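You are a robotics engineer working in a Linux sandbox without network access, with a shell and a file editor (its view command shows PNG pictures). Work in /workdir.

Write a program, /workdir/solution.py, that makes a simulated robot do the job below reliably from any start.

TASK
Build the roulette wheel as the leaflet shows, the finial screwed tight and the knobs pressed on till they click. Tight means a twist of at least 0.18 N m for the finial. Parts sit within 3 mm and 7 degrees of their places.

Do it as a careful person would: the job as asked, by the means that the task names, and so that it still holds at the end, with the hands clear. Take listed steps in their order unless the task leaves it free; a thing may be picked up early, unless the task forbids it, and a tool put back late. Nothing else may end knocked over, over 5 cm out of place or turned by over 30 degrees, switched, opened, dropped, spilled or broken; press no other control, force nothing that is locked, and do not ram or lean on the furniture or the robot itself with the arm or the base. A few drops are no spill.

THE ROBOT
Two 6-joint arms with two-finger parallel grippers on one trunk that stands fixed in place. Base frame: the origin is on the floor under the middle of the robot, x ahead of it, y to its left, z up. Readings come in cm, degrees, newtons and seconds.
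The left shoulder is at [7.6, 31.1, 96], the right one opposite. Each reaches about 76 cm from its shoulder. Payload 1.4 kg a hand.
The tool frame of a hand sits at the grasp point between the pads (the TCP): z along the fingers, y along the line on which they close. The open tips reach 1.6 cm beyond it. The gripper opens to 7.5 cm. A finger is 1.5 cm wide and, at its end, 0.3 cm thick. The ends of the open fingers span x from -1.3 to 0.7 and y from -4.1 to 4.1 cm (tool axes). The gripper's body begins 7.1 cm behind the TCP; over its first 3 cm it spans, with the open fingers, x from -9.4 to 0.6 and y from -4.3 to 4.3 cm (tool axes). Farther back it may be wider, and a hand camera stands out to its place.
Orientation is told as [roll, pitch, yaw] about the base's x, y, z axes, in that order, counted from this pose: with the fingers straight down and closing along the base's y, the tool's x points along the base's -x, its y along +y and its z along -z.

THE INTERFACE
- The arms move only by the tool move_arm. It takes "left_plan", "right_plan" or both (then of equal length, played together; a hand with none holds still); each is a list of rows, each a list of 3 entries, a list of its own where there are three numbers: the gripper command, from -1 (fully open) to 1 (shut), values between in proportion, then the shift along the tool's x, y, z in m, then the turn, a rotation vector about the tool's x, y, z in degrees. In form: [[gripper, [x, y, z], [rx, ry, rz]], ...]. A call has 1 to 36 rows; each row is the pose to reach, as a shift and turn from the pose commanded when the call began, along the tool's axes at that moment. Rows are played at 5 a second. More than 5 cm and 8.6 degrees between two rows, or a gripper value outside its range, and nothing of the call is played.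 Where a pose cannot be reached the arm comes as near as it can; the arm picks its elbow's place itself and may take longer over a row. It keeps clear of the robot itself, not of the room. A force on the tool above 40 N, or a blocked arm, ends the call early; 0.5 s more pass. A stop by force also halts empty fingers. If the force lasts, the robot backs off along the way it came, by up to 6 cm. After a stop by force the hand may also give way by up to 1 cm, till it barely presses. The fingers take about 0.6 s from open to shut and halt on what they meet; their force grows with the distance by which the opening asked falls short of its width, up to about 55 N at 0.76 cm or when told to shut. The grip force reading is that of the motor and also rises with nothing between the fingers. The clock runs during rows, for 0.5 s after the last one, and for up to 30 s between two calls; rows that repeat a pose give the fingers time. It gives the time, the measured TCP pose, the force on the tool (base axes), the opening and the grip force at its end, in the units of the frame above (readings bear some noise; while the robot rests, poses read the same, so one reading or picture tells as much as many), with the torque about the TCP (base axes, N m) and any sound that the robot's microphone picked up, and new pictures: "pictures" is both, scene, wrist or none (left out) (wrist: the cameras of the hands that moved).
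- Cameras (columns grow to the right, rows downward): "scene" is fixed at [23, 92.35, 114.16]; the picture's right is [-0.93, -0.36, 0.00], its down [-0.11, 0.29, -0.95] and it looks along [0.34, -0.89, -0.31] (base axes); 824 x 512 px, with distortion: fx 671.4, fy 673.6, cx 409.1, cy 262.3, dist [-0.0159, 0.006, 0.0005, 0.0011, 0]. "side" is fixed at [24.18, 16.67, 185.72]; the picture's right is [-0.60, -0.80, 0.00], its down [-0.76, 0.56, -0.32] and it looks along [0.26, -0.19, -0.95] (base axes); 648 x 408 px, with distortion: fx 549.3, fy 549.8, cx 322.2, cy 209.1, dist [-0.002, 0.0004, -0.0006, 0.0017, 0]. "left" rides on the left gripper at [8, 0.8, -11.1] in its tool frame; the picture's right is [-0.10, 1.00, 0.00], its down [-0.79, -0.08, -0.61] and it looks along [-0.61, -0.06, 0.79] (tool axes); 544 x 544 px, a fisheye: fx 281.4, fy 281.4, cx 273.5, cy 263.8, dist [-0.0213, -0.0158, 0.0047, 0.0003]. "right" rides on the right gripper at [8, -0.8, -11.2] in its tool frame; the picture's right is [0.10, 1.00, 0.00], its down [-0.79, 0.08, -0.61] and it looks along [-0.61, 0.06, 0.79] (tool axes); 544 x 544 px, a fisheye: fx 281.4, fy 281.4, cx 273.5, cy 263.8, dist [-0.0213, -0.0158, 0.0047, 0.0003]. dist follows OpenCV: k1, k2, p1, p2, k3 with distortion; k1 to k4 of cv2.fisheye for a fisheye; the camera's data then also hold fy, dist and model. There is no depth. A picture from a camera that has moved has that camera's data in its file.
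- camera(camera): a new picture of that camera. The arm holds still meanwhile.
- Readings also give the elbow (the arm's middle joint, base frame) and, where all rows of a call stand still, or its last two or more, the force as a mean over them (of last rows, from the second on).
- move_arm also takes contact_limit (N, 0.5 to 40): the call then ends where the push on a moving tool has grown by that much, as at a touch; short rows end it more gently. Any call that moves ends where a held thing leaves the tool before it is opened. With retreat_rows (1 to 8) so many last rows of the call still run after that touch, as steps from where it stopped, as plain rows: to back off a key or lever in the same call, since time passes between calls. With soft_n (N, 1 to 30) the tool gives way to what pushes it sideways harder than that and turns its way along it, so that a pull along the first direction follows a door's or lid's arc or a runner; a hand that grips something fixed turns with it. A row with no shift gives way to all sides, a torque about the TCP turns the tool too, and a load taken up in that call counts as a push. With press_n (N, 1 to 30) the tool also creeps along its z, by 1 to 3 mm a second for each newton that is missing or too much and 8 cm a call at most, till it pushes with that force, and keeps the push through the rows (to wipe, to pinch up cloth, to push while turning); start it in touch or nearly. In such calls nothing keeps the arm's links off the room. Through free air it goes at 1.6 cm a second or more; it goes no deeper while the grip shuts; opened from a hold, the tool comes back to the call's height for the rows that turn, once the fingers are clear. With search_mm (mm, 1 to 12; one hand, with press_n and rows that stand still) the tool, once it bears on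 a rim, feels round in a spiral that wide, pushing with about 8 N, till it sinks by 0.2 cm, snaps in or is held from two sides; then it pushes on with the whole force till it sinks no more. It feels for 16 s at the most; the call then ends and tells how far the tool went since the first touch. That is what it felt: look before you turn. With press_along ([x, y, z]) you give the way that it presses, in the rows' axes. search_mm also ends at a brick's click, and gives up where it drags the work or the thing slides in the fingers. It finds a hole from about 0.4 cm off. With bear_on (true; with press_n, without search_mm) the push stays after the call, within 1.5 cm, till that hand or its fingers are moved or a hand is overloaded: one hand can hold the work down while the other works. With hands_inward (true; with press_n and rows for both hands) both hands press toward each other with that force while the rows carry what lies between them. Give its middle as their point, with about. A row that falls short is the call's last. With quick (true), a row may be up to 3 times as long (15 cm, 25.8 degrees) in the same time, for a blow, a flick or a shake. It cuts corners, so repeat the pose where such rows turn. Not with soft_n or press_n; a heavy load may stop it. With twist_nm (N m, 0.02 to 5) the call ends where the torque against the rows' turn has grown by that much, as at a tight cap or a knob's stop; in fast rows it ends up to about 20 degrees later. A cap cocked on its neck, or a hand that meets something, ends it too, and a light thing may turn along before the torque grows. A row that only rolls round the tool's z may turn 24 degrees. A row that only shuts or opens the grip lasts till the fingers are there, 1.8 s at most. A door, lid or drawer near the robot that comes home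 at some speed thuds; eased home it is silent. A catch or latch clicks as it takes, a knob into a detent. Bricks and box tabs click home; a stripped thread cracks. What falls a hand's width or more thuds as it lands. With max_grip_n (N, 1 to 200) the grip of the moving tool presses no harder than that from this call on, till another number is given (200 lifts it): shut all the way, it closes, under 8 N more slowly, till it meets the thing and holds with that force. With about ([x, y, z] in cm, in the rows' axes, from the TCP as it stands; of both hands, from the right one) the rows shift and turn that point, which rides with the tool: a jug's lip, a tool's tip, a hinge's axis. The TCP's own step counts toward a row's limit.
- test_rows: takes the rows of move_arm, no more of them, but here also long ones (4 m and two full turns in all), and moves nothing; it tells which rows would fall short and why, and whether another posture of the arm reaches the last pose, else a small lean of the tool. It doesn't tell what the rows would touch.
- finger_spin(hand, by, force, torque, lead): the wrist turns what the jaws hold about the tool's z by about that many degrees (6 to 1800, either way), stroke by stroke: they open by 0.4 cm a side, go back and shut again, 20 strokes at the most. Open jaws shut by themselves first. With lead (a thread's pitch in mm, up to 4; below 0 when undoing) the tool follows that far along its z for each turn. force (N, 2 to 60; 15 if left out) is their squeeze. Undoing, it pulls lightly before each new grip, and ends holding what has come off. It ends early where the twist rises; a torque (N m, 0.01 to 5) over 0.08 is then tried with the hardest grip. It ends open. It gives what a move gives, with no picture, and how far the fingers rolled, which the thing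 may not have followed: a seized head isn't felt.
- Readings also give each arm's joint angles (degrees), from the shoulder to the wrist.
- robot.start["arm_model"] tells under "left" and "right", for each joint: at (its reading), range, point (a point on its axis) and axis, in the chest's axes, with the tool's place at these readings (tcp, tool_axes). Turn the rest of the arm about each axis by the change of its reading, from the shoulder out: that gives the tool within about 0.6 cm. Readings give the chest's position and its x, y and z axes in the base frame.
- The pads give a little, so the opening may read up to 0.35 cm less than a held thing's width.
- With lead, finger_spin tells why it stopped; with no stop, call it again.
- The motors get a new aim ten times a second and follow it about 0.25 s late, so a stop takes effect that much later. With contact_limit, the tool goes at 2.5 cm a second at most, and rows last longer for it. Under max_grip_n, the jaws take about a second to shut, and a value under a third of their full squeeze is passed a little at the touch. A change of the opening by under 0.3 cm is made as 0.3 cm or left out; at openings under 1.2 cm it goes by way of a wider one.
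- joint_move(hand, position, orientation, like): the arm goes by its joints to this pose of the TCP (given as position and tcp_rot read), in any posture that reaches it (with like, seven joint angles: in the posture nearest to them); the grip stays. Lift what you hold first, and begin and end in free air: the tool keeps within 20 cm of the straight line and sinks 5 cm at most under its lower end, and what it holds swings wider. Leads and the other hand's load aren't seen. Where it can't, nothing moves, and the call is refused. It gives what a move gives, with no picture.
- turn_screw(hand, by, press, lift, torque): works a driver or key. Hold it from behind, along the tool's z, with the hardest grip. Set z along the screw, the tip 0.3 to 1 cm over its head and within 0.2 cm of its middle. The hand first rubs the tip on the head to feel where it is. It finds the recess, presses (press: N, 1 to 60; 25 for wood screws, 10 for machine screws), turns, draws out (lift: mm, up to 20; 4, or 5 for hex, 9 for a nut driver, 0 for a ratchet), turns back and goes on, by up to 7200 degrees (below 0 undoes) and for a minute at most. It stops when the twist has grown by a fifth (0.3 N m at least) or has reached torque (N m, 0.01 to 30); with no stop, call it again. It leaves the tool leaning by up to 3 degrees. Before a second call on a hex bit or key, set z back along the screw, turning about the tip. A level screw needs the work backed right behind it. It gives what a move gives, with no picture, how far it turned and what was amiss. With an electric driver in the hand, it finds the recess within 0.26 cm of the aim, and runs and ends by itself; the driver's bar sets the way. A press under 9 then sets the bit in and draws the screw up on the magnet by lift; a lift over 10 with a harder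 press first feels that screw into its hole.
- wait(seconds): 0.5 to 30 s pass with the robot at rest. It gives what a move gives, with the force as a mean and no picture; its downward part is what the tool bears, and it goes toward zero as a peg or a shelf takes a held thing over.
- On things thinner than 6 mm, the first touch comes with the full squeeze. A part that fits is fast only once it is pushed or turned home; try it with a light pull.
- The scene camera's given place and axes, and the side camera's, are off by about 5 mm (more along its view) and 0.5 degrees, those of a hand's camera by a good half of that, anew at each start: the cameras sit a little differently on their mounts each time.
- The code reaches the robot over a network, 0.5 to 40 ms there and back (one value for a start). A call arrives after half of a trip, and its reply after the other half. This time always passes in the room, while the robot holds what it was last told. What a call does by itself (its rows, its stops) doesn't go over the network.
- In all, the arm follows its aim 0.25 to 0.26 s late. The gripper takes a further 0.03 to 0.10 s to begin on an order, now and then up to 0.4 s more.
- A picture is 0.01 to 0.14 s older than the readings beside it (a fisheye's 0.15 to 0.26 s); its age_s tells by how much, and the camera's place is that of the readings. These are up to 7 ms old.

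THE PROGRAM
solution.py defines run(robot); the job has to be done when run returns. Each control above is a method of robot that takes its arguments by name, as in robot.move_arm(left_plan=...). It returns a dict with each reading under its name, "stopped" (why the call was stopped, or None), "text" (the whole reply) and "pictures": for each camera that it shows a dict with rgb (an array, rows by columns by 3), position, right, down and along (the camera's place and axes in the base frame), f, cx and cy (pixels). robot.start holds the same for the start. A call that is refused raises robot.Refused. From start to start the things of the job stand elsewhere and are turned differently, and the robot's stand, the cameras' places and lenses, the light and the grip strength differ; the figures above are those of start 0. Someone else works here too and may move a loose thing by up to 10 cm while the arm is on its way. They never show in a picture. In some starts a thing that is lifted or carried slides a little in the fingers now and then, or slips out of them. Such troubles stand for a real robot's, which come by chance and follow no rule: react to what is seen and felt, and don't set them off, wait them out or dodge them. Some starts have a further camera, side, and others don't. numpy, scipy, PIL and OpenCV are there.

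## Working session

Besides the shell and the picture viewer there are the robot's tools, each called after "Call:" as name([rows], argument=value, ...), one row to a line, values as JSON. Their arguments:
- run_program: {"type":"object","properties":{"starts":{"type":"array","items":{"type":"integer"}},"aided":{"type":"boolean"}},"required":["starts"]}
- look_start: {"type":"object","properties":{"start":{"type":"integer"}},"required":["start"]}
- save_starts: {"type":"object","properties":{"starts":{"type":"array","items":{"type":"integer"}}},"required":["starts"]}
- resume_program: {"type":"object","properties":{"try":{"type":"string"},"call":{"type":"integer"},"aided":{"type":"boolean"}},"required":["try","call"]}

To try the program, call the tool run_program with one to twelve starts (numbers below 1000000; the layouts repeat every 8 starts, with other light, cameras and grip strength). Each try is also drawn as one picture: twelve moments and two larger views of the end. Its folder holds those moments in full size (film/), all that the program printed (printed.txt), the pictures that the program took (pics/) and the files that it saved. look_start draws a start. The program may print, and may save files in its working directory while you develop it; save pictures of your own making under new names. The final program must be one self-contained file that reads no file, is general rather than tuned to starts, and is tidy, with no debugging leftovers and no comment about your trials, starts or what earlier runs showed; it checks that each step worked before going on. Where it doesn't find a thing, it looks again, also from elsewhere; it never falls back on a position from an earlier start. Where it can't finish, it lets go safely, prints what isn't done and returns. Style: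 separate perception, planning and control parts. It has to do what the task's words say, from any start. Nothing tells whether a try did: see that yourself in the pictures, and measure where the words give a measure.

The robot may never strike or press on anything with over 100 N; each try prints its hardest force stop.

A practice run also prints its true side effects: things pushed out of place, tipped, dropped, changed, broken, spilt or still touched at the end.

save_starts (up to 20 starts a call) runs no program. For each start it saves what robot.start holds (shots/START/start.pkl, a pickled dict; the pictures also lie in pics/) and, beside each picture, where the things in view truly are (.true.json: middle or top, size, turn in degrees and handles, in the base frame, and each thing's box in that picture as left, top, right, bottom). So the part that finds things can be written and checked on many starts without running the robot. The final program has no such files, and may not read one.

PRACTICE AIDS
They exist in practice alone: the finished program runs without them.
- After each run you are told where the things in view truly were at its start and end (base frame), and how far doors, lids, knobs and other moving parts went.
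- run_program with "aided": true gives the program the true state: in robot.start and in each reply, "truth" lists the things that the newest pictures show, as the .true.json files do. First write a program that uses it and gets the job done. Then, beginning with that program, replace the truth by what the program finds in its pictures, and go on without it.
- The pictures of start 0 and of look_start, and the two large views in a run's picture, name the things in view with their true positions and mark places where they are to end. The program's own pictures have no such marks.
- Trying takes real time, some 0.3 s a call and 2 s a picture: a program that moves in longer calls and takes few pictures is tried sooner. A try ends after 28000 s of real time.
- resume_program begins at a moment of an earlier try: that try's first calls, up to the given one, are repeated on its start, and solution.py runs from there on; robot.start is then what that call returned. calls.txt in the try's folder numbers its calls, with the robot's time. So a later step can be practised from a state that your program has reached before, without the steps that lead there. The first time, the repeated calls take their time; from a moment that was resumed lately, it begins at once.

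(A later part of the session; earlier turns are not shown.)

```bash
cd /workdir; cat src/37_table.py src/39_world.py src/50_space.py
```

```text
# ---- what lies on the table ----------------------------------------------------------

def cloth_colour(views, bowl):
    """The hue of the table top, taken from round the bowl."""
    ring = carry(bowl, np.vstack([ring_edge(radius, 0, 1)[:, :3] for radius in (17, 19, 21)]))
    hues = np.vstack([sample(view.hues, view.project(ring)[None])[0][view.shows(ring, [(BOWL, bowl, 1.0)]), :2]
                      for view in views])
    some = hues[::1 + len(hues) // 600]
    near = np.linalg.norm(hues[:, None] - some, axis=2) < 0.08
    return hues[near[:, near.sum(axis=0).argmax()]].mean(axis=0)


def silhouette(view, shape, pose):
    """The mask of a shape in a view, and the pixel of the mask's corner."""
    lumps = [view.project(carry(pose, lump)) for lump in shape.lumps]
    corner = np.floor(np.min([lump.min(axis=0) for lump in lumps], axis=0)).astype(int)
    size = np.ceil(np.max([lump.max(axis=0) for lump in lumps], axis=0)).astype(int) - corner + 1

    def hull(pixels):
        points = cv2.convexHull(np.round((pixels - corner + 0.25) * 32).astype(np.int32))
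        return cv2.fillConvexPoly(np.zeros(size[::-1] * 2, np.uint8), points, 1, shift=4)

    mask = np.max([hull(lump) for lump in lumps], axis=0)
    if shape.bore:
        mask -= np.min([mask] + [hull(view.project(carry(pose, end))) for end in shape.bore], axis=0)
    return cv2.resize(mask.astype(np.float32), size, interpolation=cv2.INTER_AREA), corner


def cover(view, shape, pose, play=0.0):
    """Lays a silhouette, with some play, on what is not table.

    Gives the area in cm2 that this explains, less the table it would hide, and its share of the silhouette.
    """
    mask, corner = silhouette(view, shape, pose)
    scale = view.focal[0] / length(view.eye - pose[:3, 3])
    reach = round(play * scale)
    size = np.add(mask.shape[::-1], 2 * reach)
    patch = cv2.getRectSubPix(view.oddness.astype(np.float32), size, corner - reach + (size - 1) / 2)
    gain = float(cv2.matchTemplate(2 * patch - 1, mask, cv2.TM_CCORR).max())
    return gain / scale ** 2, gain / mask.sum()


class TableMap:
    """The table from above, as most views agree on it."""

    PACE, CORNER, SIZE = 0.25, np.array([14.0, -84.0]), (304, 672)

    def __init__(self, views, height, blockers):
        self.views, self.height = views, height
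        self.points = self.place(np.dstack(np.meshgrid(*map(np.arange, self.SIZE))))
        layers = np.array([self._layer(view, blockers) for view in views])
        count = np.isfinite(layers).sum(axis=0)
        self.seen = count > 0
        self.odd = np.take_along_axis(np.sort(layers, axis=0), (0.4 * count).astype(int)[None], 0)[0]
        self.odd[~self.seen] = 0.5
        self.bare = self.odd < 0.4
        wide = cv2.morphologyEx(self.bare.astype(np.uint8), cv2.MORPH_OPEN, disc(2.5 / self.PACE))
        _, labels, stats, _ = cv2.connectedComponentsWithStats(wide)
        areas = stats[1:, cv2.CC_STAT_AREA]
        top = np.zeros_like(wide)
        if len(areas):
            large = np.isin(labels, 1 + np.flatnonzero(areas > 0.15 * areas.max())).astype(np.uint8)
            cv2.fillConvexPoly(top, cv2.convexHull(cv2.findNonZero(large)), 1)
        self.top = top > 0

    def place(self, cells):
        level = self.CORNER + self.PACE * np.asarray(cells)
        return np.concatenate([level, np.full_like(level[..., :1], self.height)], axis=-1)

    def _layer(self, view, blockers):
        points = self.points + 0.5 * UP
        coarse = points[2::4, 2::4]
        seen = np.linalg.norm(coarse - view.eye, axis=2) < 62
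        seen[seen] = view.shows(coarse[seen], blockers)
        seen = cv2.resize(seen.astype(np.uint8), self.SIZE, interpolation=cv2.INTER_NEAREST) > 0
        return np.where(seen, sample(view.oddness, view.project(points), cv2.INTER_LINEAR), np.inf)

    def under(self, shape, pose, margin):
        """The cells below a shape."""
        mask = np.zeros(self.SIZE[::-1], np.uint8)
        for lump in shape.lumps:
            cells = (carry(pose, lump)[:, :2] - self.CORNER) / self.PACE
            cv2.fillConvexPoly(mask, cv2.convexHull(np.round(cells).astype(np.int32)), 1)
        return cv2.dilate(mask, disc(margin / self.PACE)) > 0

    def best_fit(self, shape, yaws, taken):
        """Where the footprint of a large shape fits best; gives the pose and how well, up to 1."""
        signs = np.where(taken, 0, 2 * self.odd - 1).astype(np.float32)
        middle, half = self.points[100, 100], round((shape.extent + 3) / self.PACE)
        best = (None, -np.inf)
        for yaw in yaws:
            inner, edge, outer = (self.under(shape, upright(middle, yaw), margin)[100 - half:101 + half, 100 - half:101 + half]
                                  for margin in (0, 0.5, 1.75))
            kernel = inner / inner.sum() - (outer & ~edge) / (outer & ~edge).sum()
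            fit = np.where(self.top, cv2.filter2D(signs, -1, kernel.astype(np.float32)) / 2, -1)
            at = np.unravel_index(fit.argmax(), fit.shape)
            if fit[at] > best[1]:
                best = (upright(self.points[at], yaw), float(fit[at]))
        return best

    def spots(self, taken):
        """The middles of small patches that have bare table round them, the most marked first."""
        known = self.seen & ~taken
        marked = cv2.GaussianBlur(np.where(known, self.odd, 0).astype(np.float32), (0, 0), 0.6 / self.PACE)
        ring = disc(3.5 / self.PACE) - np.pad(disc(2.5 / self.PACE), round(1 / self.PACE))
        bare, total = (cv2.filter2D(cells.astype(np.float32), -1, ring) for cells in (known & self.bare, known))
        peaks = (marked >= cv2.dilate(marked, disc(1.3 / self.PACE))) & (marked > 0.3) & (bare > 0.55 * total + 10)
        peaks &= (cv2.dilate(self.top.astype(np.uint8), disc(1 / self.PACE)) > 0) & (self.points[..., 0] > 15.4)
        return self.points[peaks][np.argsort(-marked[peaks])]

    def screens(self, taken, centre):
        """Large things other than the parts, such as the leaflet, as tall shapes that lean away from a centre."""
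        odd = cv2.morphologyEx((self.top & ~self.bare & ~taken).astype(np.uint8), cv2.MORPH_OPEN, disc(3 / self.PACE))
        count, labels = cv2.connectedComponents(odd)
        found = []
        for label in range(1, count):
            if (self.seen & (labels == label)).sum() * self.PACE ** 2 > 40:
                foot = self.place(cv2.convexHull(cv2.findNonZero((labels == label).astype(np.uint8)))[:, 0])
                middle = foot.mean(axis=0)
                lean = 7 * direction(heading(middle - centre)) + 26 * UP
                found.append(Thing(Kind("screen", Shape([Convex(np.vstack([foot, foot + lean]) - middle)])), frame(middle)))
        return found

    def carries(self, points):
        """Which points lie over the table top."""
        cells = np.round((points[..., :2] - self.CORNER) / self.PACE).astype(int)
        inside = np.clip(cells, 0, np.subtract(self.SIZE, 1))
        return self.top[inside[..., 1], inside[..., 0]] & (cells == inside).all(axis=-1)


def disc(radius):
    return cv2.getStructuringElement(cv2.MORPH_ELLIPSE, (2 * round(radius) + 1,) * 2)


def as_blockers(things, margin=0.2):
    return [(thing.kind.shape, thing.pose, margin) for thing in things]


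def best_views(views, point, blockers, count):
    """The nearest views that show all round a point."""
    round_about = point + np.array([[1.5, 0, 0], [-1.5, 0, 0], [0, 1.5, 0], [0, -1.5, 0], [0, 0, 3]])
    clear = [view for view in views if view.shows(round_about, blockers).sum() >= 4]
    return sorted(clear, key=lambda view: length(view.eye - point))[:count]


def placed(kind, pose, views, blockers):
    """A thing near an upright pose, placed as the views that show it best agree."""
    doubt = spread(0.5, 0.15, 0.3 * DEG, 3 * DEG)
    matches = [locate(view, kind.shape, pose, doubt, blockers) for view in best_views(views, pose[:3, 3], blockers, 4)]
    steps = [step_between(pose, match.pose) for match in matches if match.score > 0.7]
    step = np.median(steps, axis=0) if steps else np.zeros(6)
    return Thing(kind, upright(pose[:3, 3] + step[:3] * (1, 1, 0), yaw_of(pose) + step[5]))


def find_things(table, wheel, wanted):
    """What stands on the mapped table besides the wheel: the tray, the wanted kinds of parts, and screens."""
    found = []

    def taken():
        return np.any([table.under(thing.kind.shape, thing.pose, 0.8) for thing in wheel[:1] + found], axis=0)

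    for kind, yaws in ((A_ROTOR, [0]), (A_TRAY, range(0, 180, 6)), (A_CROSS, range(0, 90, 6))):
        if kind in wanted or kind is A_TRAY:
            pose, fit = table.best_fit(kind.shape, np.multiply(yaws, DEG), taken())
            note("large", kind.name, fit, pose[:2, 3])
            if fit > 0.62:
                found.append(placed(kind, pose, table.views, as_blockers(wheel + found)))
    found += table.screens(taken(), wheel[0].point)
    blockers, small = as_blockers(wheel + found), [kind for kind in wanted if kind in SMALL_KINDS]
    spots, fits, sure = [], [], []
    for spot in table.spots(taken()):
        views = best_views(table.views, spot, blockers, 4)
        if views and all(length(spot - other) > 2.2 for other in spots):
            gains, shares = np.array([np.mean([cover(view, shape, upright(spot), 0.8) for view in views], axis=0)
                                      for shape in [kind.shape for kind in SMALL_KINDS] + [OVERSIZE]]).T
            note("spot", spot[:2], len(views), gains, shares)
            if shares[gains.argmax()] > 0.35 and shares[-1] < 0.45:
                spots.append(spot)
                sure.append(len(views) > 1)
                fits.append([max(gains[k], 0) / gains.max() + 0.5 * shares[k] + 0.25 * min(len(views), 3)
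                             for k in map(SMALL_KINDS.index, small)])
    named = dict(zip(*linear_sum_assignment(np.reshape(fits, (len(spots), len(small))), maximize=True)))
    return found + [placed(small[named[k]], upright(spot), table.views, blockers) if k in named
                    else Thing(A_STRANGER, upright(spot)) for k, spot in enumerate(spots) if k in named or sure[k]]
# ---- what is known, and keeping track of it ------------------------------------------

class Missing(Trouble):
    """A thing is not where it was believed to be."""

    def __init__(self, thing, *shots):
        super().__init__(f"the {thing.kind.name} is not to be found")
        self.thing, self.shots = thing, list(shots)


class World:
    """The table and the things on it. The wheel is the bowl with all that has been fitted to it."""

    def __init__(self):
        self.height, self.table = -np.inf, None
        self.bowl, self.things = None, []
        self.finial_tight = False

    @property
    def wheel(self):
        return [thing for thing in self.things if thing.root is self.bowl]

    def fitted(self, kind):
        return [thing for thing in self.wheel if thing.kind is kind]

    def loose(self, kind):
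        return [thing for thing in self.things if thing.kind is kind and thing.root is not self.bowl]

    def still_to_fit(self):
        return [kind for kind in LEAFLET_ORDER for _ in range(len(kind.seats) - len(self.fitted(kind)))]

    def is_filled(self, kind, seat):
        return any(apart(seat, thing.place) < 1 for thing in self.fitted(kind))

    def open_seats(self, kind):
        return [Thing(kind, seat, self.fitted(kind.base)[0]) for seat in kind.seats if not self.is_filled(kind, seat)]

    @property
    def filled_slots(self):
        return tuple(k for k, seat in enumerate(DEFLECTOR_SEATS) if self.is_filled(A_DEFLECTOR, seat))

    def blockers(self, thing):
        """The shapes that may hide a thing."""
        near = [other for other in self.things if other is not thing
                and length(other.point - thing.point) < other.kind.shape.extent + thing.kind.shape.extent + 8]
        if thing is self.bowl:
            near = [other for other in near if other.kind is not A_DEFLECTOR]
        return [(other.kind.shape, other.pose, -0.05 if other is thing.on else 0.03) for other in near]

    def take_stock(self, shots):
        """Maps the table anew and lists what stands on it beside the wheel."""
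        wheel, wanted = self.wheel, self.still_to_fit()
        self.table = TableMap([shot.view() for shot in shots], self.height, as_blockers(wheel, 0.5))
        found = find_things(self.table, wheel, wanted)
        trays = [thing for thing in found if thing.kind is A_TRAY and A_DEFLECTOR in wanted]
        self.things = wheel + found + [Thing(A_DEFLECTOR, hole, tray) for tray in trays for hole in TRAY_HOLES]
        note("stock", [(thing.kind.name[:3], *thing.point[:2].round(1).tolist()) for thing in found])

    def check_tray(self, view, wanted):
        """If more deflectors are listed than can be left, strikes off those, but for one, that a view does not show."""
        listed = self.loose(A_DEFLECTOR)
        for part in listed if len(listed) > self.still_to_fit().count(A_DEFLECTOR) else ():
            match = locate(view, DEFLECTOR, part.pose, spread(0.2, 0.15, 0.6 * DEG, 3 * DEG), self.blockers(part))
            note("hole", match.score, match.share)
            if part is not wanted and part.on is wanted.on and match.share > 0.7 and match.score < 0.55:
                self.things.remove(part)


class Tracker:
    """The pose of a thing, made surer by every view in which it is found."""

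    DRIFT = spread(0.03, 0.03, 0.1 * DEG, 0.1 * DEG)

    def __init__(self, world, thing, doubt, pose=None):
        self.world, self.thing, self.doubt = world, thing, doubt
        self.pose = thing.pose if pose is None else pose
        self.sightings = 0

    def match(self, view, blockers, yaws):
        if self.thing is self.world.bowl:
            return fit_bowl(view, self.world.filled_slots, self.pose, self.doubt, blockers)
        return locate(view, self.thing.kind.shape, self.pose, self.doubt, blockers, yaws)

    def update(self, view, yaws=(0.0,)):
        """Gives False if the thing should show in the view and does not; a faint match only bears out earlier ones."""
        blockers, self.doubt = self.world.blockers(self.thing), self.doubt + self.DRIFT
        if Outline(view, self.thing.kind.shape, self.pose, blockers).share < 0.15:
            note("hidden", self.thing.kind.name)
            return True
        match = self.match(view, blockers, yaws)
        note("see", self.thing.kind.name, match.score, match.share, step_between(self.pose, match.pose) / np.repeat([1, DEG], 3))
        if match.score < 0.7:
            return self.sightings > 0 and match.score > 0.52
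        self.pose, self.doubt = match.pose, np.linalg.inv(np.linalg.inv(self.doubt) + match.information)
        self.sightings += 1
        return True


@dataclass
class Grip:
    """A part in a hand. taken is where in the hand it was gripped, pose where it was last seen there."""
    kind: Kind
    lean: float
    taken: np.ndarray
    pose: np.ndarray
    home: Thing
    setbacks: int = 0

    def update(self, view):
        """Looks for the part between the fingers; gives False if it is not to be seen there."""
        expected, axes = view.hand @ self.taken, view.hand[:3, :3]
        doubt = spread_in(axes, [0.1, 0.1, 0.1, 1 * DEG, 2 * DEG, 1 * DEG])
        if Outline(view, self.kind.shape, expected).share < 0.15:
            return True
        match = locate(view, self.kind.shape, expected, doubt)
        slid = match.score < 0.8 or length(match.pose[:3, 3] - expected[:3, 3]) > 0.15
        note("held", match.score, match.share, step_between(self.taken, inverse(view.hand) @ match.pose) / np.repeat([1, DEG], 3))
        if slid:
            doubt = spread_in(axes, [0.25, 0.05, 0.25, 1 * DEG, 6 * DEG, 1 * DEG]) + spread(0, 0.4, 0, 0)
            match = max([match] + [locate(view, self.kind.shape, nudged(expected, np.r_[0, 0, 0, turn * DEG * axes[:, 1]]), doubt)
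                                   for turn in (0, -10, 10)], key=lambda match: match.score)
            note("slid", match.score, match.share, step_between(self.taken, inverse(view.hand) @ match.pose) / np.repeat([1, DEG], 3))
        if match.score < 0.65:
            return False
        self.pose = inverse(view.hand) @ match.pose
        self.taken = self.pose if slid else self.taken
        return True
# ======================================================================================
# Planning
# ======================================================================================

def hand_yaw(pose):
    return heading(pose[:3, 1]) - math.pi / 2


def arc_between(base, start, end):
    """Poses from start to end round an arm's base; a load that is upright at both ends stays so."""
    def polar(pose):
        out = pose[:3, 3] - base
        swing = heading(out - pose[:3, :3] @ HAND_OFFSET)
        yaw = swing + wrapped(hand_yaw(pose) - swing)
        return np.array([heading(out), length(out[:2]), out[2], yaw]), rot_z(-yaw) @ pose[:3, :3]

    (first, first_axes), (last, last_axes) = polar(start), polar(end)
    tipping, change = rotation_vector(last_axes @ first_axes.T), last - first
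    travel = length([change[0] * max(first[1], last[1]), change[1], change[2]])
    count = 1 + int(max(travel / 1.5, math.hypot(change[3], length(tipping)) / (6 * DEG)))
    poses = []
    for part in np.arange(1, count + 1) / count:
        swing, out, up, yaw = first + part * change
        poses.append(frame(base + out * direction(swing) + up * UP, rot_z(yaw) @ rotation(part * tipping) @ first_axes))
    return poses


def line_between(start, end, pace=1.0, turn=5 * DEG):
    step = step_between(start, end)
    count = 1 + int(max(length(step[:3]) / pace, length(step[3:]) / turn))
    return [nudged(start, step * k / count) for k in range(1, count)] + [end]


def spiral(centre, first, last):
    """Level poses that go twice round a centre, from one radius to another, and come back to it."""
    radii = np.r_[first / 2, np.linspace(first, last, 26), last / 2, 0, 0]
    return [shifted(centre, radius * direction(k * 28 * DEG)) for k, radius in enumerate(radii)]


def body_balls(model, joints, gap):
    hand = hand_balls(round(gap, 1))
    return np.vstack([np.c_[carry(model.hand(joints), hand[:, :3]), hand[:, 3]], arm_balls(model.base, joints)])


def ball_gap(first, second):
    return (np.linalg.norm(first[:, None, :3] - second[:, :3], axis=2) - first[:, 3:] - second[:, 3]).min()


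class Space:
    """What one arm has to keep clear of: the table, the things, the robot's plate and, on a route, the other arm.

    It may come close to the things that go with the one that it works on, and touch those in without.
    """

    def __init__(self, world, arm, working_on=None, without=(), floor=0.0, margin=0.5):
        self.arm, self.model = arm, arm.model
        self.table = min(world.height, working_on.root.point[2]) if working_on else world.height
        self.floor = self.table + floor
        self.obstacles = [(thing.kind.shape, thing.pose, -0.08 if working_on and thing.root is working_on.root else margin)
                          for thing in world.things if thing not in without]
        self.other_arm = None

    def joints(self, pose, reserve=0.0):
        """The joint angles for a pose, if they keep a reserve from their limits."""
        joints = self.model.joints(pose)
        if joints is None or (joints < JOINT_LOW + reserve * np.array([1, 1, 3, 1, 1, 1])).any():
            return None
        return joints if (joints <= JOINT_HIGH - reserve).all() else None

    def rooms(self, pose, gap, grip=None, reserve=0.0):
        """The clearances, with the hand at a pose, from things, from the plate and from the floor that it keeps to."""
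        joints = self.joints(pose, reserve)
        if joints is None:
            return np.full(3, -np.inf)
        balls = body_balls(self.model, joints, gap)
        load = carry(pose @ grip.pose, grip.kind.shape.corners) if grip else np.zeros((0, 3))
        centres, radii = np.vstack([balls[:, :3], load]), np.r_[balls[:, 3], np.zeros(len(load))]
        lowest = (centres[:, 2] - radii).min()
        least = min(3.0, lowest - self.table)
        for shape, place, margin in self.obstacles:
            if length(place[:3, 3] - pose[:3, 3]) < shape.extent + 22:
                local = localise(place, centres)
                near = np.linalg.norm(local, axis=1) - radii < shape.extent + least + margin
                if near.any():
                    least = min(least, (shape.distance(local[near]) - radii[near]).min() - margin)
        if self.other_arm is not None:
            least = min(least, ball_gap(balls[balls[:, 3] > 0.3], self.other_arm) - 1)
        plate = min((PLATE.distance(centres) - radii).min(), plate_gap(tool_pose(self.model.base, joints)) - 0.5)
        return np.array([least, plate, lowest - self.floor])

    def room(self, pose, gap, grip=None, reserve=0.0):
        return self.rooms(pose, gap, grip, reserve).min()

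    def highest(self, pose, rise):
        """A pose raised by as much of a rise as the joints allow, and set ahead as far as the plate demands."""
        for height in np.arange(rise, 0.5, -0.25):
            for ahead in np.arange(0, 1.2 * height, 0.2):
                moved = shifted(pose, height * UP + ahead * AHEAD)
                joints = self.joints(moved, 1.5 * DEG)
                if joints is None:
                    break
                if plate_gap(tool_pose(self.model.base, joints)) > 0.5 + 0.1 * height:
                    return moved
        return raised(pose, min(rise, 0.5))

    def route(self, start, end, gap, grip=None):
        """A way that rises, swings over and comes down, high enough to pass over small things."""
        other = self.arm.other
        self.other_arm = body_balls(other.model, other.joints, other.gap)
        reserve = 0.0 if self.joints(start) is not None else -3 * DEG
        ends = [(start, np.nan_to_num(self.rooms(start, gap, grip, reserve), neginf=0)), (end, self.rooms(end, gap, grip))]
        if (ends[1][1] < (-0.6, -0.2, -np.inf)).any():
            raise Trouble("a place cannot be got at")

        def free(path, wanted):
            """Near an end that is itself tight, a way may be about as tight."""
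            return all((self.rooms(pose, gap, grip, reserve) >= np.min(
                [[wanted] * 3] + [rooms - 0.25 + 0.25 * apart(pose, tight) for tight, rooms in ends], axis=0)).all()
                for pose in path[::-1])

        def high(pose):
            return (pose @ grip.pose)[2, 3] > self.floor + 4.4 if grip else pose[2, 3] > self.floor + 8.5

        for wanted, any_height in ((1.5, apart(start, end) < 4), (1.5, True), (0.8, True), (0.3, True)):
            ups, downs = ([next((path for path in self.climbs(pose, rise)
                                 if (any_height or high(path[-1])) and free(path[1:], wanted)), None)
                           for rise in (0, 2, 4, 7, 11, 16)] for pose in (start, end))
            pairs = [(up, down) for up in ups for down in downs if up and down]
            for up, down in sorted(pairs, key=lambda pair: pair[0][-1][2, 3] + pair[1][-1][2, 3]):
                over = arc_between(self.model.base, up[-1], down[-1])
                if free(over[::5], wanted) and free(over, wanted):
                    return up[1:] + over + down[-2::-1]
        raise Trouble("there is no free way for the arm")

    def climbs(self, pose, rise):
        """Ways up from a pose: straight, or drawing in or leaning out where the wrist has no more play."""
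        if not rise:
            yield [pose]
            return
        out, first = direction(heading(pose[:3, 3] - self.model.base)), self.highest(pose, min(rise, 2))
        for shift, lean in ((0 * out, 0), (-3 * out, 0), (3 * out, 0), (3 * AHEAD, 0), (0 * out, 10), (-6 * out, 10), (0 * out, 22)):
            top = nudged(pose, np.r_[rise * UP + shift, lean * DEG * np.cross(out, UP)])
            yield [pose] + line_between(pose, first) + line_between(first, top)
```

```bash
cd /workdir; cat src/52_grasps.py src/53_wheel.py src/55_views.py
```

```text
# ---- how to hold a part, and by which arm ----------------------------------------------

LEANS = np.array([10, 5, 15, 0, 20, 25, -5, 30, -10, 35, -15, 40, -20, 45, -25, 50, -30, 55]) * DEG
FAIR_COST, KNOB_PUSH = 6.0, 20.0


def grasp_pose(kind, place, yaw, lean):
    """The hand round a part that stands upright at a place."""
    along = 0.3 * np.clip(lean / (30 * DEG), -1, 1)
    axes = hand_axes(yaw, lean)
    height = kind.tip_height + (FINGER_FRONT - abs(along)) * abs(math.sin(lean))
    return frame(place[:3, 3] + height * UP - axes @ (along, 0, FINGER_TIP), axes)


def lean_cost(lean):
    return (abs(lean - 10 * DEG) / (20 * DEG)) ** 1.5


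@dataclass
class Grasp:
    """How an arm holds a part at one place."""
    arm: "Arm"
    thing: Thing
    yaw: float
    lean: float
    cost: float = 0.0


class Reach:
    """The best grasp of one arm for each lean, at a part that is to be taken or a place that is to get one."""

    def __init__(self, world, arm, thing, margin=0.5):
        self.thing, self.kind, self.known = thing, thing.kind, {}
        self.space = Space(world, arm, thing, without=[thing], margin=margin)
        self.seat = thing not in world.things and thing.root is world.bowl
        keyed = thing in world.things or thing.kind is A_DEFLECTOR
        self.yaws = [yaw_of(thing.pose) + turn for turn in self.kind.grip_turns if keyed]
        self.yaws = self.yaws or heading(thing.point - arm.model.base) + np.arange(-120, 121, 15) * DEG

    def __getitem__(self, lean):
        if lean not in self.known:
            grasps = [Grasp(self.space.arm, self.thing, yaw, lean, self.posture_cost(yaw, lean)) for yaw in self.yaws]
            grasps = sorted((grasp for grasp in grasps if grasp.cost < np.inf), key=lambda grasp: grasp.cost)
            self.known[lean] = next(filter(self.is_clear, grasps), Grasp(self.space.arm, self.thing, 0, lean, np.inf))
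        return self.known[lean]

    def best(self, count=1):
        grasps = []
        for lean in LEANS:
            if len(grasps) < count or lean_cost(lean) < grasps[count - 1].cost:
                grasps = sorted(grasps + [self[lean]], key=lambda grasp: grasp.cost)
        return [grasp for grasp in grasps[:count] if grasp.cost < np.inf]

    def posture_cost(self, yaw, lean):
        model, point = self.space.model, self.thing.point
        pose = grasp_pose(self.kind, self.thing.pose, yaw, lean)
        joints = self.space.joints(pose, 3 * DEG)
        if joints is None:
            return np.inf
        play = np.minimum(joints - JOINT_LOW, JOINT_HIGH - joints) / np.array([10, 10, 35, 8, 15, 15]) / DEG
        hidden = PLATE.cuts(point[None] + self.kind.tip_height * UP, carry(raised(pose, 3), model.mount[:3, 3]), 1.2)[0]
        cost = lean_cost(lean) + 0.3 * joints[5] ** 2 + 2 * np.square(np.maximum(0, 1 - play)).sum() + 3 * hidden
        cost += (max(0, -joints[2] - 30 * DEG) / (20 * DEG)) ** 2
        if self.seat and self.kind is A_KNOB:
            strength = model.strength(pose, point)
            cost += max(0, 28 - strength) / 4 if strength > KNOB_PUSH else np.inf
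        return cost

    def is_clear(self, grasp):
        pose = grasp_pose(self.kind, self.thing.pose, grasp.yaw, grasp.lean)
        if self.space.room(pose, self.kind.opening) < 0:
            return False
        above = raised(pose, self.kind.entry + 1) if self.seat else self.space.highest(pose, 2)
        _, aside, _ = localise(pose, above[:3, 3])
        return (above[2, 3] > pose[2, 3] + 1.3 and abs(aside) < 0.35
                and self.space.room(above, self.kind.opening, reserve=2 * DEG) >= 0)


@dataclass
class Carry:
    take: Grasp = None
    put: Grasp = None
    cost: float = np.inf


def cheapest(carries):
    return min(carries, key=lambda item: item.cost, default=Carry())


def direct_carry(source, target):
    best = Carry()
    for lean in LEANS:
        if 2 * lean_cost(lean) < best.cost and source[lean].cost < best.cost:
            best = cheapest([best, Carry(source[lean], target[lean], source[lean].cost + target[lean].cost)])
    return best


def bare_places(world, kind, arms, near, count):
    """Places on the bare table where a part can stand for a while, well within the reach of some arms."""
    table, wanted = world.table, kind.shape.corners[:, :2].max() + 1.5
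    free = cv2.distanceTransform((table.top & (table.bare | table.under(BOWL, world.bowl.pose, 2))).astype(np.uint8),
                                 cv2.DIST_L2, 3) * table.PACE
    points = table.points[::8, ::8][free[::8, ::8] > wanted]
    room = np.min([thing.kind.shape.distance(localise(thing.pose, points + 0.5 * UP)) for thing in world.things], axis=0)
    room = np.minimum(room, points[:, 0] - 20) - wanted
    points, room = points[room > 0.5], room[room > 0.5]
    costs = sum(np.square(np.linalg.norm(points - arm.model.base, axis=1) - 47) for arm in arms) / 40
    costs += np.linalg.norm(points - near, axis=1) / 20 + np.maximum(0, 5 - room)
    chosen = []
    for point in points[np.argsort(costs)]:
        if len(chosen) < count and all(length(point - other) > 5 for other in chosen):
            chosen.append(point)
    return [Thing(kind, upright(point)) for point in chosen]


def staged_carry(world, source, target):
    """The first leg of a carry by way of the table, where the part is gripped anew or changes hands."""
    takes, puts, best = source.best(4), target.best(3), Carry()
    arms = source.space.arm, target.space.arm
    for place in bare_places(world, source.kind, arms, target.thing.point, 5) if takes and puts else ():
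        there, again = (Reach(world, arm, place) for arm in arms)
        first = cheapest(Carry(take, there[take.lean], take.cost + 0.3 * there[take.lean].cost) for take in takes)
        onward = min(put.cost + again[put.lean].cost for put in puts)
        best = cheapest([best, Carry(first.take, first.put, first.cost + onward + 2.5)])
    return best


def plan_carry(world, arms, kind, margin):
    """How to bring a loose part of a kind to a seat, or at least nearer to one."""
    sources = [Reach(world, arm, part, margin) for arm in arms for part in world.loose(kind)]
    targets = [Reach(world, arm, seat, margin) for arm in arms for seat in world.open_seats(kind)]
    sources, targets = ([reach for reach in group if reach.best()] for group in (sources, targets))
    each = [cheapest(direct_carry(source, target) for source in sources if source.space.arm is target.space.arm)
            for target in targets]
    fair = [item for item in each if item.cost < FAIR_COST]
    if kind is A_DEFLECTOR:
        return max(fair, key=lambda item: item.put.cost) if fair else cheapest(each)
    if fair or not sources or not targets:
        return cheapest(each)
    source, target = (min(group, key=lambda reach: reach.best()[0].cost) for group in (sources, targets))
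    return cheapest(each + [staged_carry(world, source, target)])


def plan_put(world, arm, seats):
    """Where an arm can put the part that it holds: the best of some seats, or None."""
    grasps = [Reach(world, arm, seat, 0.2)[arm.grip.lean] for seat in seats]
    return min((grasp for grasp in grasps if grasp.cost < np.inf), key=lambda grasp: grasp.cost, default=None)
# ---- moving the bowl -------------------------------------------------------------------

RIM_OPENING, WORKING_REACH, HELPING_REACH, CLEAR_OF_PLATE = 4.5, 52.5, 69.0, 25.5


def rim_pose(bowl, bearing, way):
    """The hand astride the bowl's rim at a bearing, facing one way or the other along it."""
    axes = rotation(19 * DEG * np.cross(UP, direction(bearing))) @ hand_axes(bearing + way * 90 * DEG)
    return frame(bowl[:3, 3] + 14.1 * direction(bearing) + 4.4 * UP - axes @ (0, 0, FINGER_TIP), axes)


@dataclass
class Shift:
    """An arm takes the rim at a bearing and brings the bowl to a goal."""
    arm: "Arm"
    bearing: float
    way: int
    goal: np.ndarray


def slots_awkwardness(arm, seats):
    """For a pose of the bowl: how many of some slots would be too far or too near for an arm, and by how much."""
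    def awkwardness(bowl):
        total = 0.0
        for seat in seats:
            pose = bowl @ seat.place
            out = min(length((pose[:3, 3] - hand_axes(yaw_of(pose) + turn, 22 * DEG) @ HAND_OFFSET - arm.model.base)[:2])
                      for turn in A_DEFLECTOR.grip_turns)
            excess = max(0, out - 47, CLEAR_OF_PLATE - pose[0, 3])
            total += min(excess, 1) + 0.1 * excess
        return total
    return awkwardness


def middle_awkwardness(worker):
    """For a pose of the bowl: how much too far its middle would be for a working arm and for its helper."""
    def awkwardness(bowl):
        near, far = (length((bowl[:3, 3] - arm.model.base)[:2]) for arm in (worker, worker.other))
        return max(0, near - WORKING_REACH + 3) + 0.7 * max(0, far - HELPING_REACH + 6)
    return awkwardness


def middle_is_handy(world, arms):
    near, far = sorted(length((world.bowl.point - arm.model.base)[:2]) for arm in arms)
    return near < WORKING_REACH and far < HELPING_REACH


def bowl_places(world):
    """Where the bowl can be slid to in a straight line, staying on the table and clear of all else."""
    steps = np.array([(x, y, 0) for x in np.arange(-12, 12.1, 1) for y in np.arange(-12, 12.1, 1) if x * x + y * y < 150])
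    ways = world.bowl.point + steps[:, None] * np.array([0, 0.35, 0.7, 1])[:, None]
    others = [thing for thing in world.things if thing.root is not world.bowl]
    rooms = [thing.kind.shape.distance(localise(thing.pose, ways + 0.5 * UP)) - 15.2 - (3 if thing.kind.width else 2)
             for thing in others] + [ways[..., 0] - 32.5]
    clear = np.all([room >= np.minimum(0, room[:, :1] - 0.1) for room in rooms], axis=(0, 2))
    ring = ring_edge(14.0, 0, 4)[:, :3]
    return ways[clear & (world.table.carries(ways[:, -1:] + ring).all(axis=1) | ~steps.any(axis=1)), -1]


def plan_shift(world, arms, awkwardness, turns):
    """One stroke on the rim that makes the bowl's pose as little awkward as can be; None if none helps."""
    start = world.bowl.pose
    goals = [(awkwardness(goal) + 0.08 * apart(goal, start) + 0.1 * abs(turn), goal)
             for place in bowl_places(world) for turn in turns for goal in [upright(place, yaw_of(start) + turn)]]
    goals = sorted((item for item in goals if item[0] < awkwardness(start) - 0.3), key=lambda item: item[0])
    holds = []
    for arm in arms:
        before, during = (Space(world, arm, world.bowl, without) for without in ([world.bowl], world.wheel))
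        for bearing, way in itertools.product(np.arange(0, 360, 7.5) * DEG, (-1, 1)):
            pose = rim_pose(start, bearing, way)
            if min(before.room(raised(pose, rise), RIM_OPENING, reserve=4 * DEG) for rise in (0, 3)) > 0.15:
                holds.append((during, bearing, way, inverse(start) @ pose))
    for _, goal in goals[:600]:
        found = []
        for space, bearing, way, hold in holds:
            if joints_for(space.model.base, goal @ hold) is not None:
                path = [pose @ hold for pose in line_between(start, goal, 4, 20 * DEG)][::-1] + [raised(goal @ hold, 3)]
                if all(space.room(pose, RIM_OPENING, reserve=4 * DEG) > 0.8 for pose in path):
                    joints = np.array([space.joints(pose) for pose in (path[0], start @ hold)])
                    found.append((np.minimum(joints - JOINT_LOW, JOINT_HIGH - joints).min(), Shift(space.arm, bearing, way, goal)))
        if found:
            return max(found, key=lambda item: item[0])[1]
    return None


# ---- turning the finial ----------------------------------------------------------------

@dataclass
class Stroke:
    """A clockwise turn of a hand round the finial, from the yaw first down to last."""
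    arm: "Arm"
    lean: float
    first: float
    last: float

    @property
    def span(self):
        return self.first - self.last


def free_yaws(world, arm, finial, lean):
    """The longest run of yaws, from high to low, at which an arm can hold the finial."""
    space, runs = Space(world, arm, finial, without=[finial]), [[]]
    for yaw in heading(finial.point - arm.model.base) + np.arange(100, -101, -10) * DEG:
        pose = grasp_pose(A_FINIAL, finial.pose, yaw, lean)
        if space.room(pose, A_FINIAL.opening, reserve=4 * DEG) > 0.1 and space.joints(raised(pose, 2.5), 2 * DEG) is not None:
            runs[-1].append(yaw)
        else:
            runs.append([])
    return max(runs, key=len)


def plan_stroke(world, arms, finial, wanted):
    """The stroke that comes nearest to a wanted span, with the hand as upright as may be."""
    found = []
    for arm, lean in itertools.product(arms, LEANS[:8]):
        yaws = free_yaws(world, arm, finial, lean)
        if len(yaws) > 2:
            span, middle = min(wanted, yaws[0] - yaws[-1]), (yaws[0] + yaws[-1]) / 2
            far = length((finial.point - arm.model.base)[:2])
            found.append((span / wanted - 0.25 * lean_cost(lean) - 0.01 * far,
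                          Stroke(arm, lean, middle + span / 2, middle - span / 2)))
    if not found:
        raise Trouble("no arm can turn the finial")
    return max(found, key=lambda item: item[0])[1]


def plan_spin(world, arms):
    """How far to spin the rotor clockwise so that an empty pin faces the nearer arm; 0 if there is no need."""
    arm = min(arms, key=lambda arm: length(world.bowl.point - arm.model.base))
    seats = world.open_seats(A_KNOB)
    if any(grasp.cost < 2 for seat in seats for grasp in Reach(world, arm, seat).best()):
        return 0.0
    facing = heading(arm.model.base - world.bowl.point)
    angle = min((heading(seat.point - world.bowl.point) - facing + 25 * DEG) % (2 * math.pi) for seat in seats) - 25 * DEG
    return angle if angle > 25 * DEG else 0.0


def rotor_tipped(rotor, toward, angle=ROTOR_PLAY):
    """How the rotor and all on it move when it is pressed down at a point off its middle."""
    out = direction(heading(toward - rotor.point))
    pivot = rotor.point + ROTOR_PIVOT * out
    return frame(pivot, rotation(angle * np.cross(UP, out))) @ frame(-pivot)


@dataclass
class Brake:
    """The helper's shut finger tips on a point of the rotor's rim, and the stroke that clears them."""
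    pose: np.ndarray
    point: np.ndarray
    strength: float
    stroke: Stroke


def plan_brakes(world, stroke, finial):
    """Ways for the other hand to hold the rotor still while the finial is tightened, the best first."""
    worker, helper, rotor, span = stroke.arm, stroke.arm.other, finial.on, 5
    space = Space(world, helper, rotor)
    yaws = free_yaws(world, worker, finial, stroke.lean)
    span = min(span, len(yaws) - 1)
    sweep = [body_balls(worker.model, worker.model.joints(grasp_pose(A_FINIAL, finial.pose, yaw, stroke.lean)), OPEN)
             for yaw in yaws]
    tips = np.array([(x, y, FINGER_TIP) for x in (finger_slant(FINGER_TIP), FINGER_FRONT) for y in (-0.33, 0.33)])
    found = []
    for swing, roll, lean in itertools.product((0, -25, 25, -50, 50), (-90, -45, 0, 45, 90), range(5, 46, 5)):
        point = rotor.point + 8 * direction(heading(helper.model.base - rotor.point) + swing * DEG) + 1.35 * UP
        axes = hand_axes(heading(point - helper.model.base), lean * DEG) @ rot_z(roll * DEG)
        pose = frame(point - axes @ tips[np.argsort(tips @ axes[2])[:2]].mean(axis=0), axes)
        if min(space.room(raised(pose, rise), 0, reserve=3.5 * DEG) for rise in (0.7, 3)) > 0.4:
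            balls = body_balls(helper.model, helper.model.joints(pose), OPEN)
            gaps = [ball_gap(balls, other) for other in sweep]
            gap, first = max((min(min(gaps[k:k + span + 1]), 4) - 0.01 * abs(2 * k + span + 1 - len(yaws)), k)
                             for k in range(len(yaws) - span))
            if gap > 0.8:
                strength = helper.model.strength(pose, point)
                found.append((min(strength, 14) + 0.8 * gap - 0.02 * lean,
                              Brake(pose, point, strength, Stroke(worker, stroke.lean, yaws[first], yaws[first + span]))))
                note("brake", swing, roll, lean, gap, strength, found[-1][0]) if found[-1][0] >= max(f[0] for f in found) else 0
    return [brake for _, brake in sorted(found, key=lambda item: -item[0])]
# ---- where to look from ----------------------------------------------------------------

def polar_pose(base, swing, reach, height, yaw=0.0, lean=0.0):
    """A hand pose by its bearing and distance from an arm's base; yaw counts from that bearing."""
    return frame(base + reach * direction(swing) + height * UP, hand_axes(swing + yaw, lean))


def parking_pose(base, lean):
    return polar_pose(base, np.sign(base[1]) * 40 * DEG, 27 + max(0, 30 * lean), 3, 0, lean)


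def survey_poses(base, attempt):
    """High poses from which one hand's camera sees its half of the table; other ones at each attempt."""
    inward, aside = -np.sign(base[1]), (0, 12, -12)[attempt % 3]
    return [polar_pose(base, inward * (swing + aside) * DEG, reach, height, inward * (yaw - 2 * aside) * DEG, lean * DEG)
            for swing, reach, height, yaw, lean in
            ((-40, 32, 2, 0, 3), (-5, 42, 4, 0, 15), (0, 25, 0, 0, 0), (38, 42, 2, -10, 12), (48, 32, 0, -45, 0))]


def calibration_poses(space, bowl, count):
    """Postures, as unlike each other as can be, from which the camera sees much of the bowl."""
    base, random = space.model.base, np.random.default_rng(0)
    ring = carry(bowl, [slot[:3, 3] for slot in SLOTS])
    far = length((bowl[:3, 3] - base)[:2])
    view, found = View(space.model.lens, None), []
    for _ in range(1500):
        pose = polar_pose(base, heading(bowl[:3, 3] - base) + random.uniform(-0.8, 0.8), random.uniform(20, min(far + 6, 60)),
                          bowl[2, 3] - base[2] + random.uniform(16, 25), random.uniform(-1.2, 1.2), random.uniform(-0.2, 0.8))
        view.pose, view.blockers = pose @ space.model.mount, [(fingers(OPEN), pose, 0), (PLATE, np.eye(4), 0)]
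        distance = length(view.eye - bowl[:3, 3])
        if distance < 46 and view.eye[2] - bowl[2, 3] > 0.55 * distance and view.shows(ring).sum() >= 6:
            if space.room(pose, OPEN, reserve=8 * DEG) > 2.5:
                found.append((distance, pose))
    found = [pose for _, pose in sorted(found, key=lambda item: item[0])[:max(20, len(found) // 2)]]
    joints = np.array([space.model.joints(pose) for pose in found]).reshape(-1, 6) * (1, 1.5, 1.5, 1, 1.3, 0.6)
    chosen = [0] if found else []
    while 0 < len(chosen) < min(count, len(found)):
        chosen.append(np.linalg.norm(joints[:, None] - joints[chosen], axis=2).min(axis=1).argmax())
    return sorted((found[k] for k in chosen), key=hand_yaw)


def close_poses(space, thing, count):
    """Poses from which the camera sees a thing from nearby, from unlike directions."""
    random, view, found = np.random.default_rng(0), View(space.model.lens, None), []
    corners = carry(thing.pose, thing.kind.shape.corners)
    for _ in range(1500):
        yaw = heading(thing.point - space.model.base) + random.uniform(-1.9, 1.9)
        place = thing.point + random.uniform((-7, -7, 3), (7, 7, 8)) + thing.kind.height * UP
        pose = frame(place, hand_axes(yaw, random.uniform(-0.4, 0.9)))
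        view.pose, view.blockers = pose @ space.model.mount, [(fingers(OPEN), pose, 0.5), (PLATE, np.eye(4), 1.2)]
        if len(found) < 60 and space.joints(pose, 4 * DEG) is not None and view.shows(corners).mean() > 0.95:
            if space.room(pose, OPEN) > 1.2:
                found.append((view.eye - thing.point, pose))
    found = sorted(found, key=lambda item: length(item[0]))[:30]
    sights, chosen = unit(np.array([sight for sight, _ in found]).reshape(-1, 3)), [0] if found else []
    while 0 < len(chosen) < min(count, len(found)):
        chosen.append(np.linalg.norm(sights[:, None] - sights[chosen], axis=2).min(axis=1).argmax())
    return [found[k][1] for k in chosen]
```

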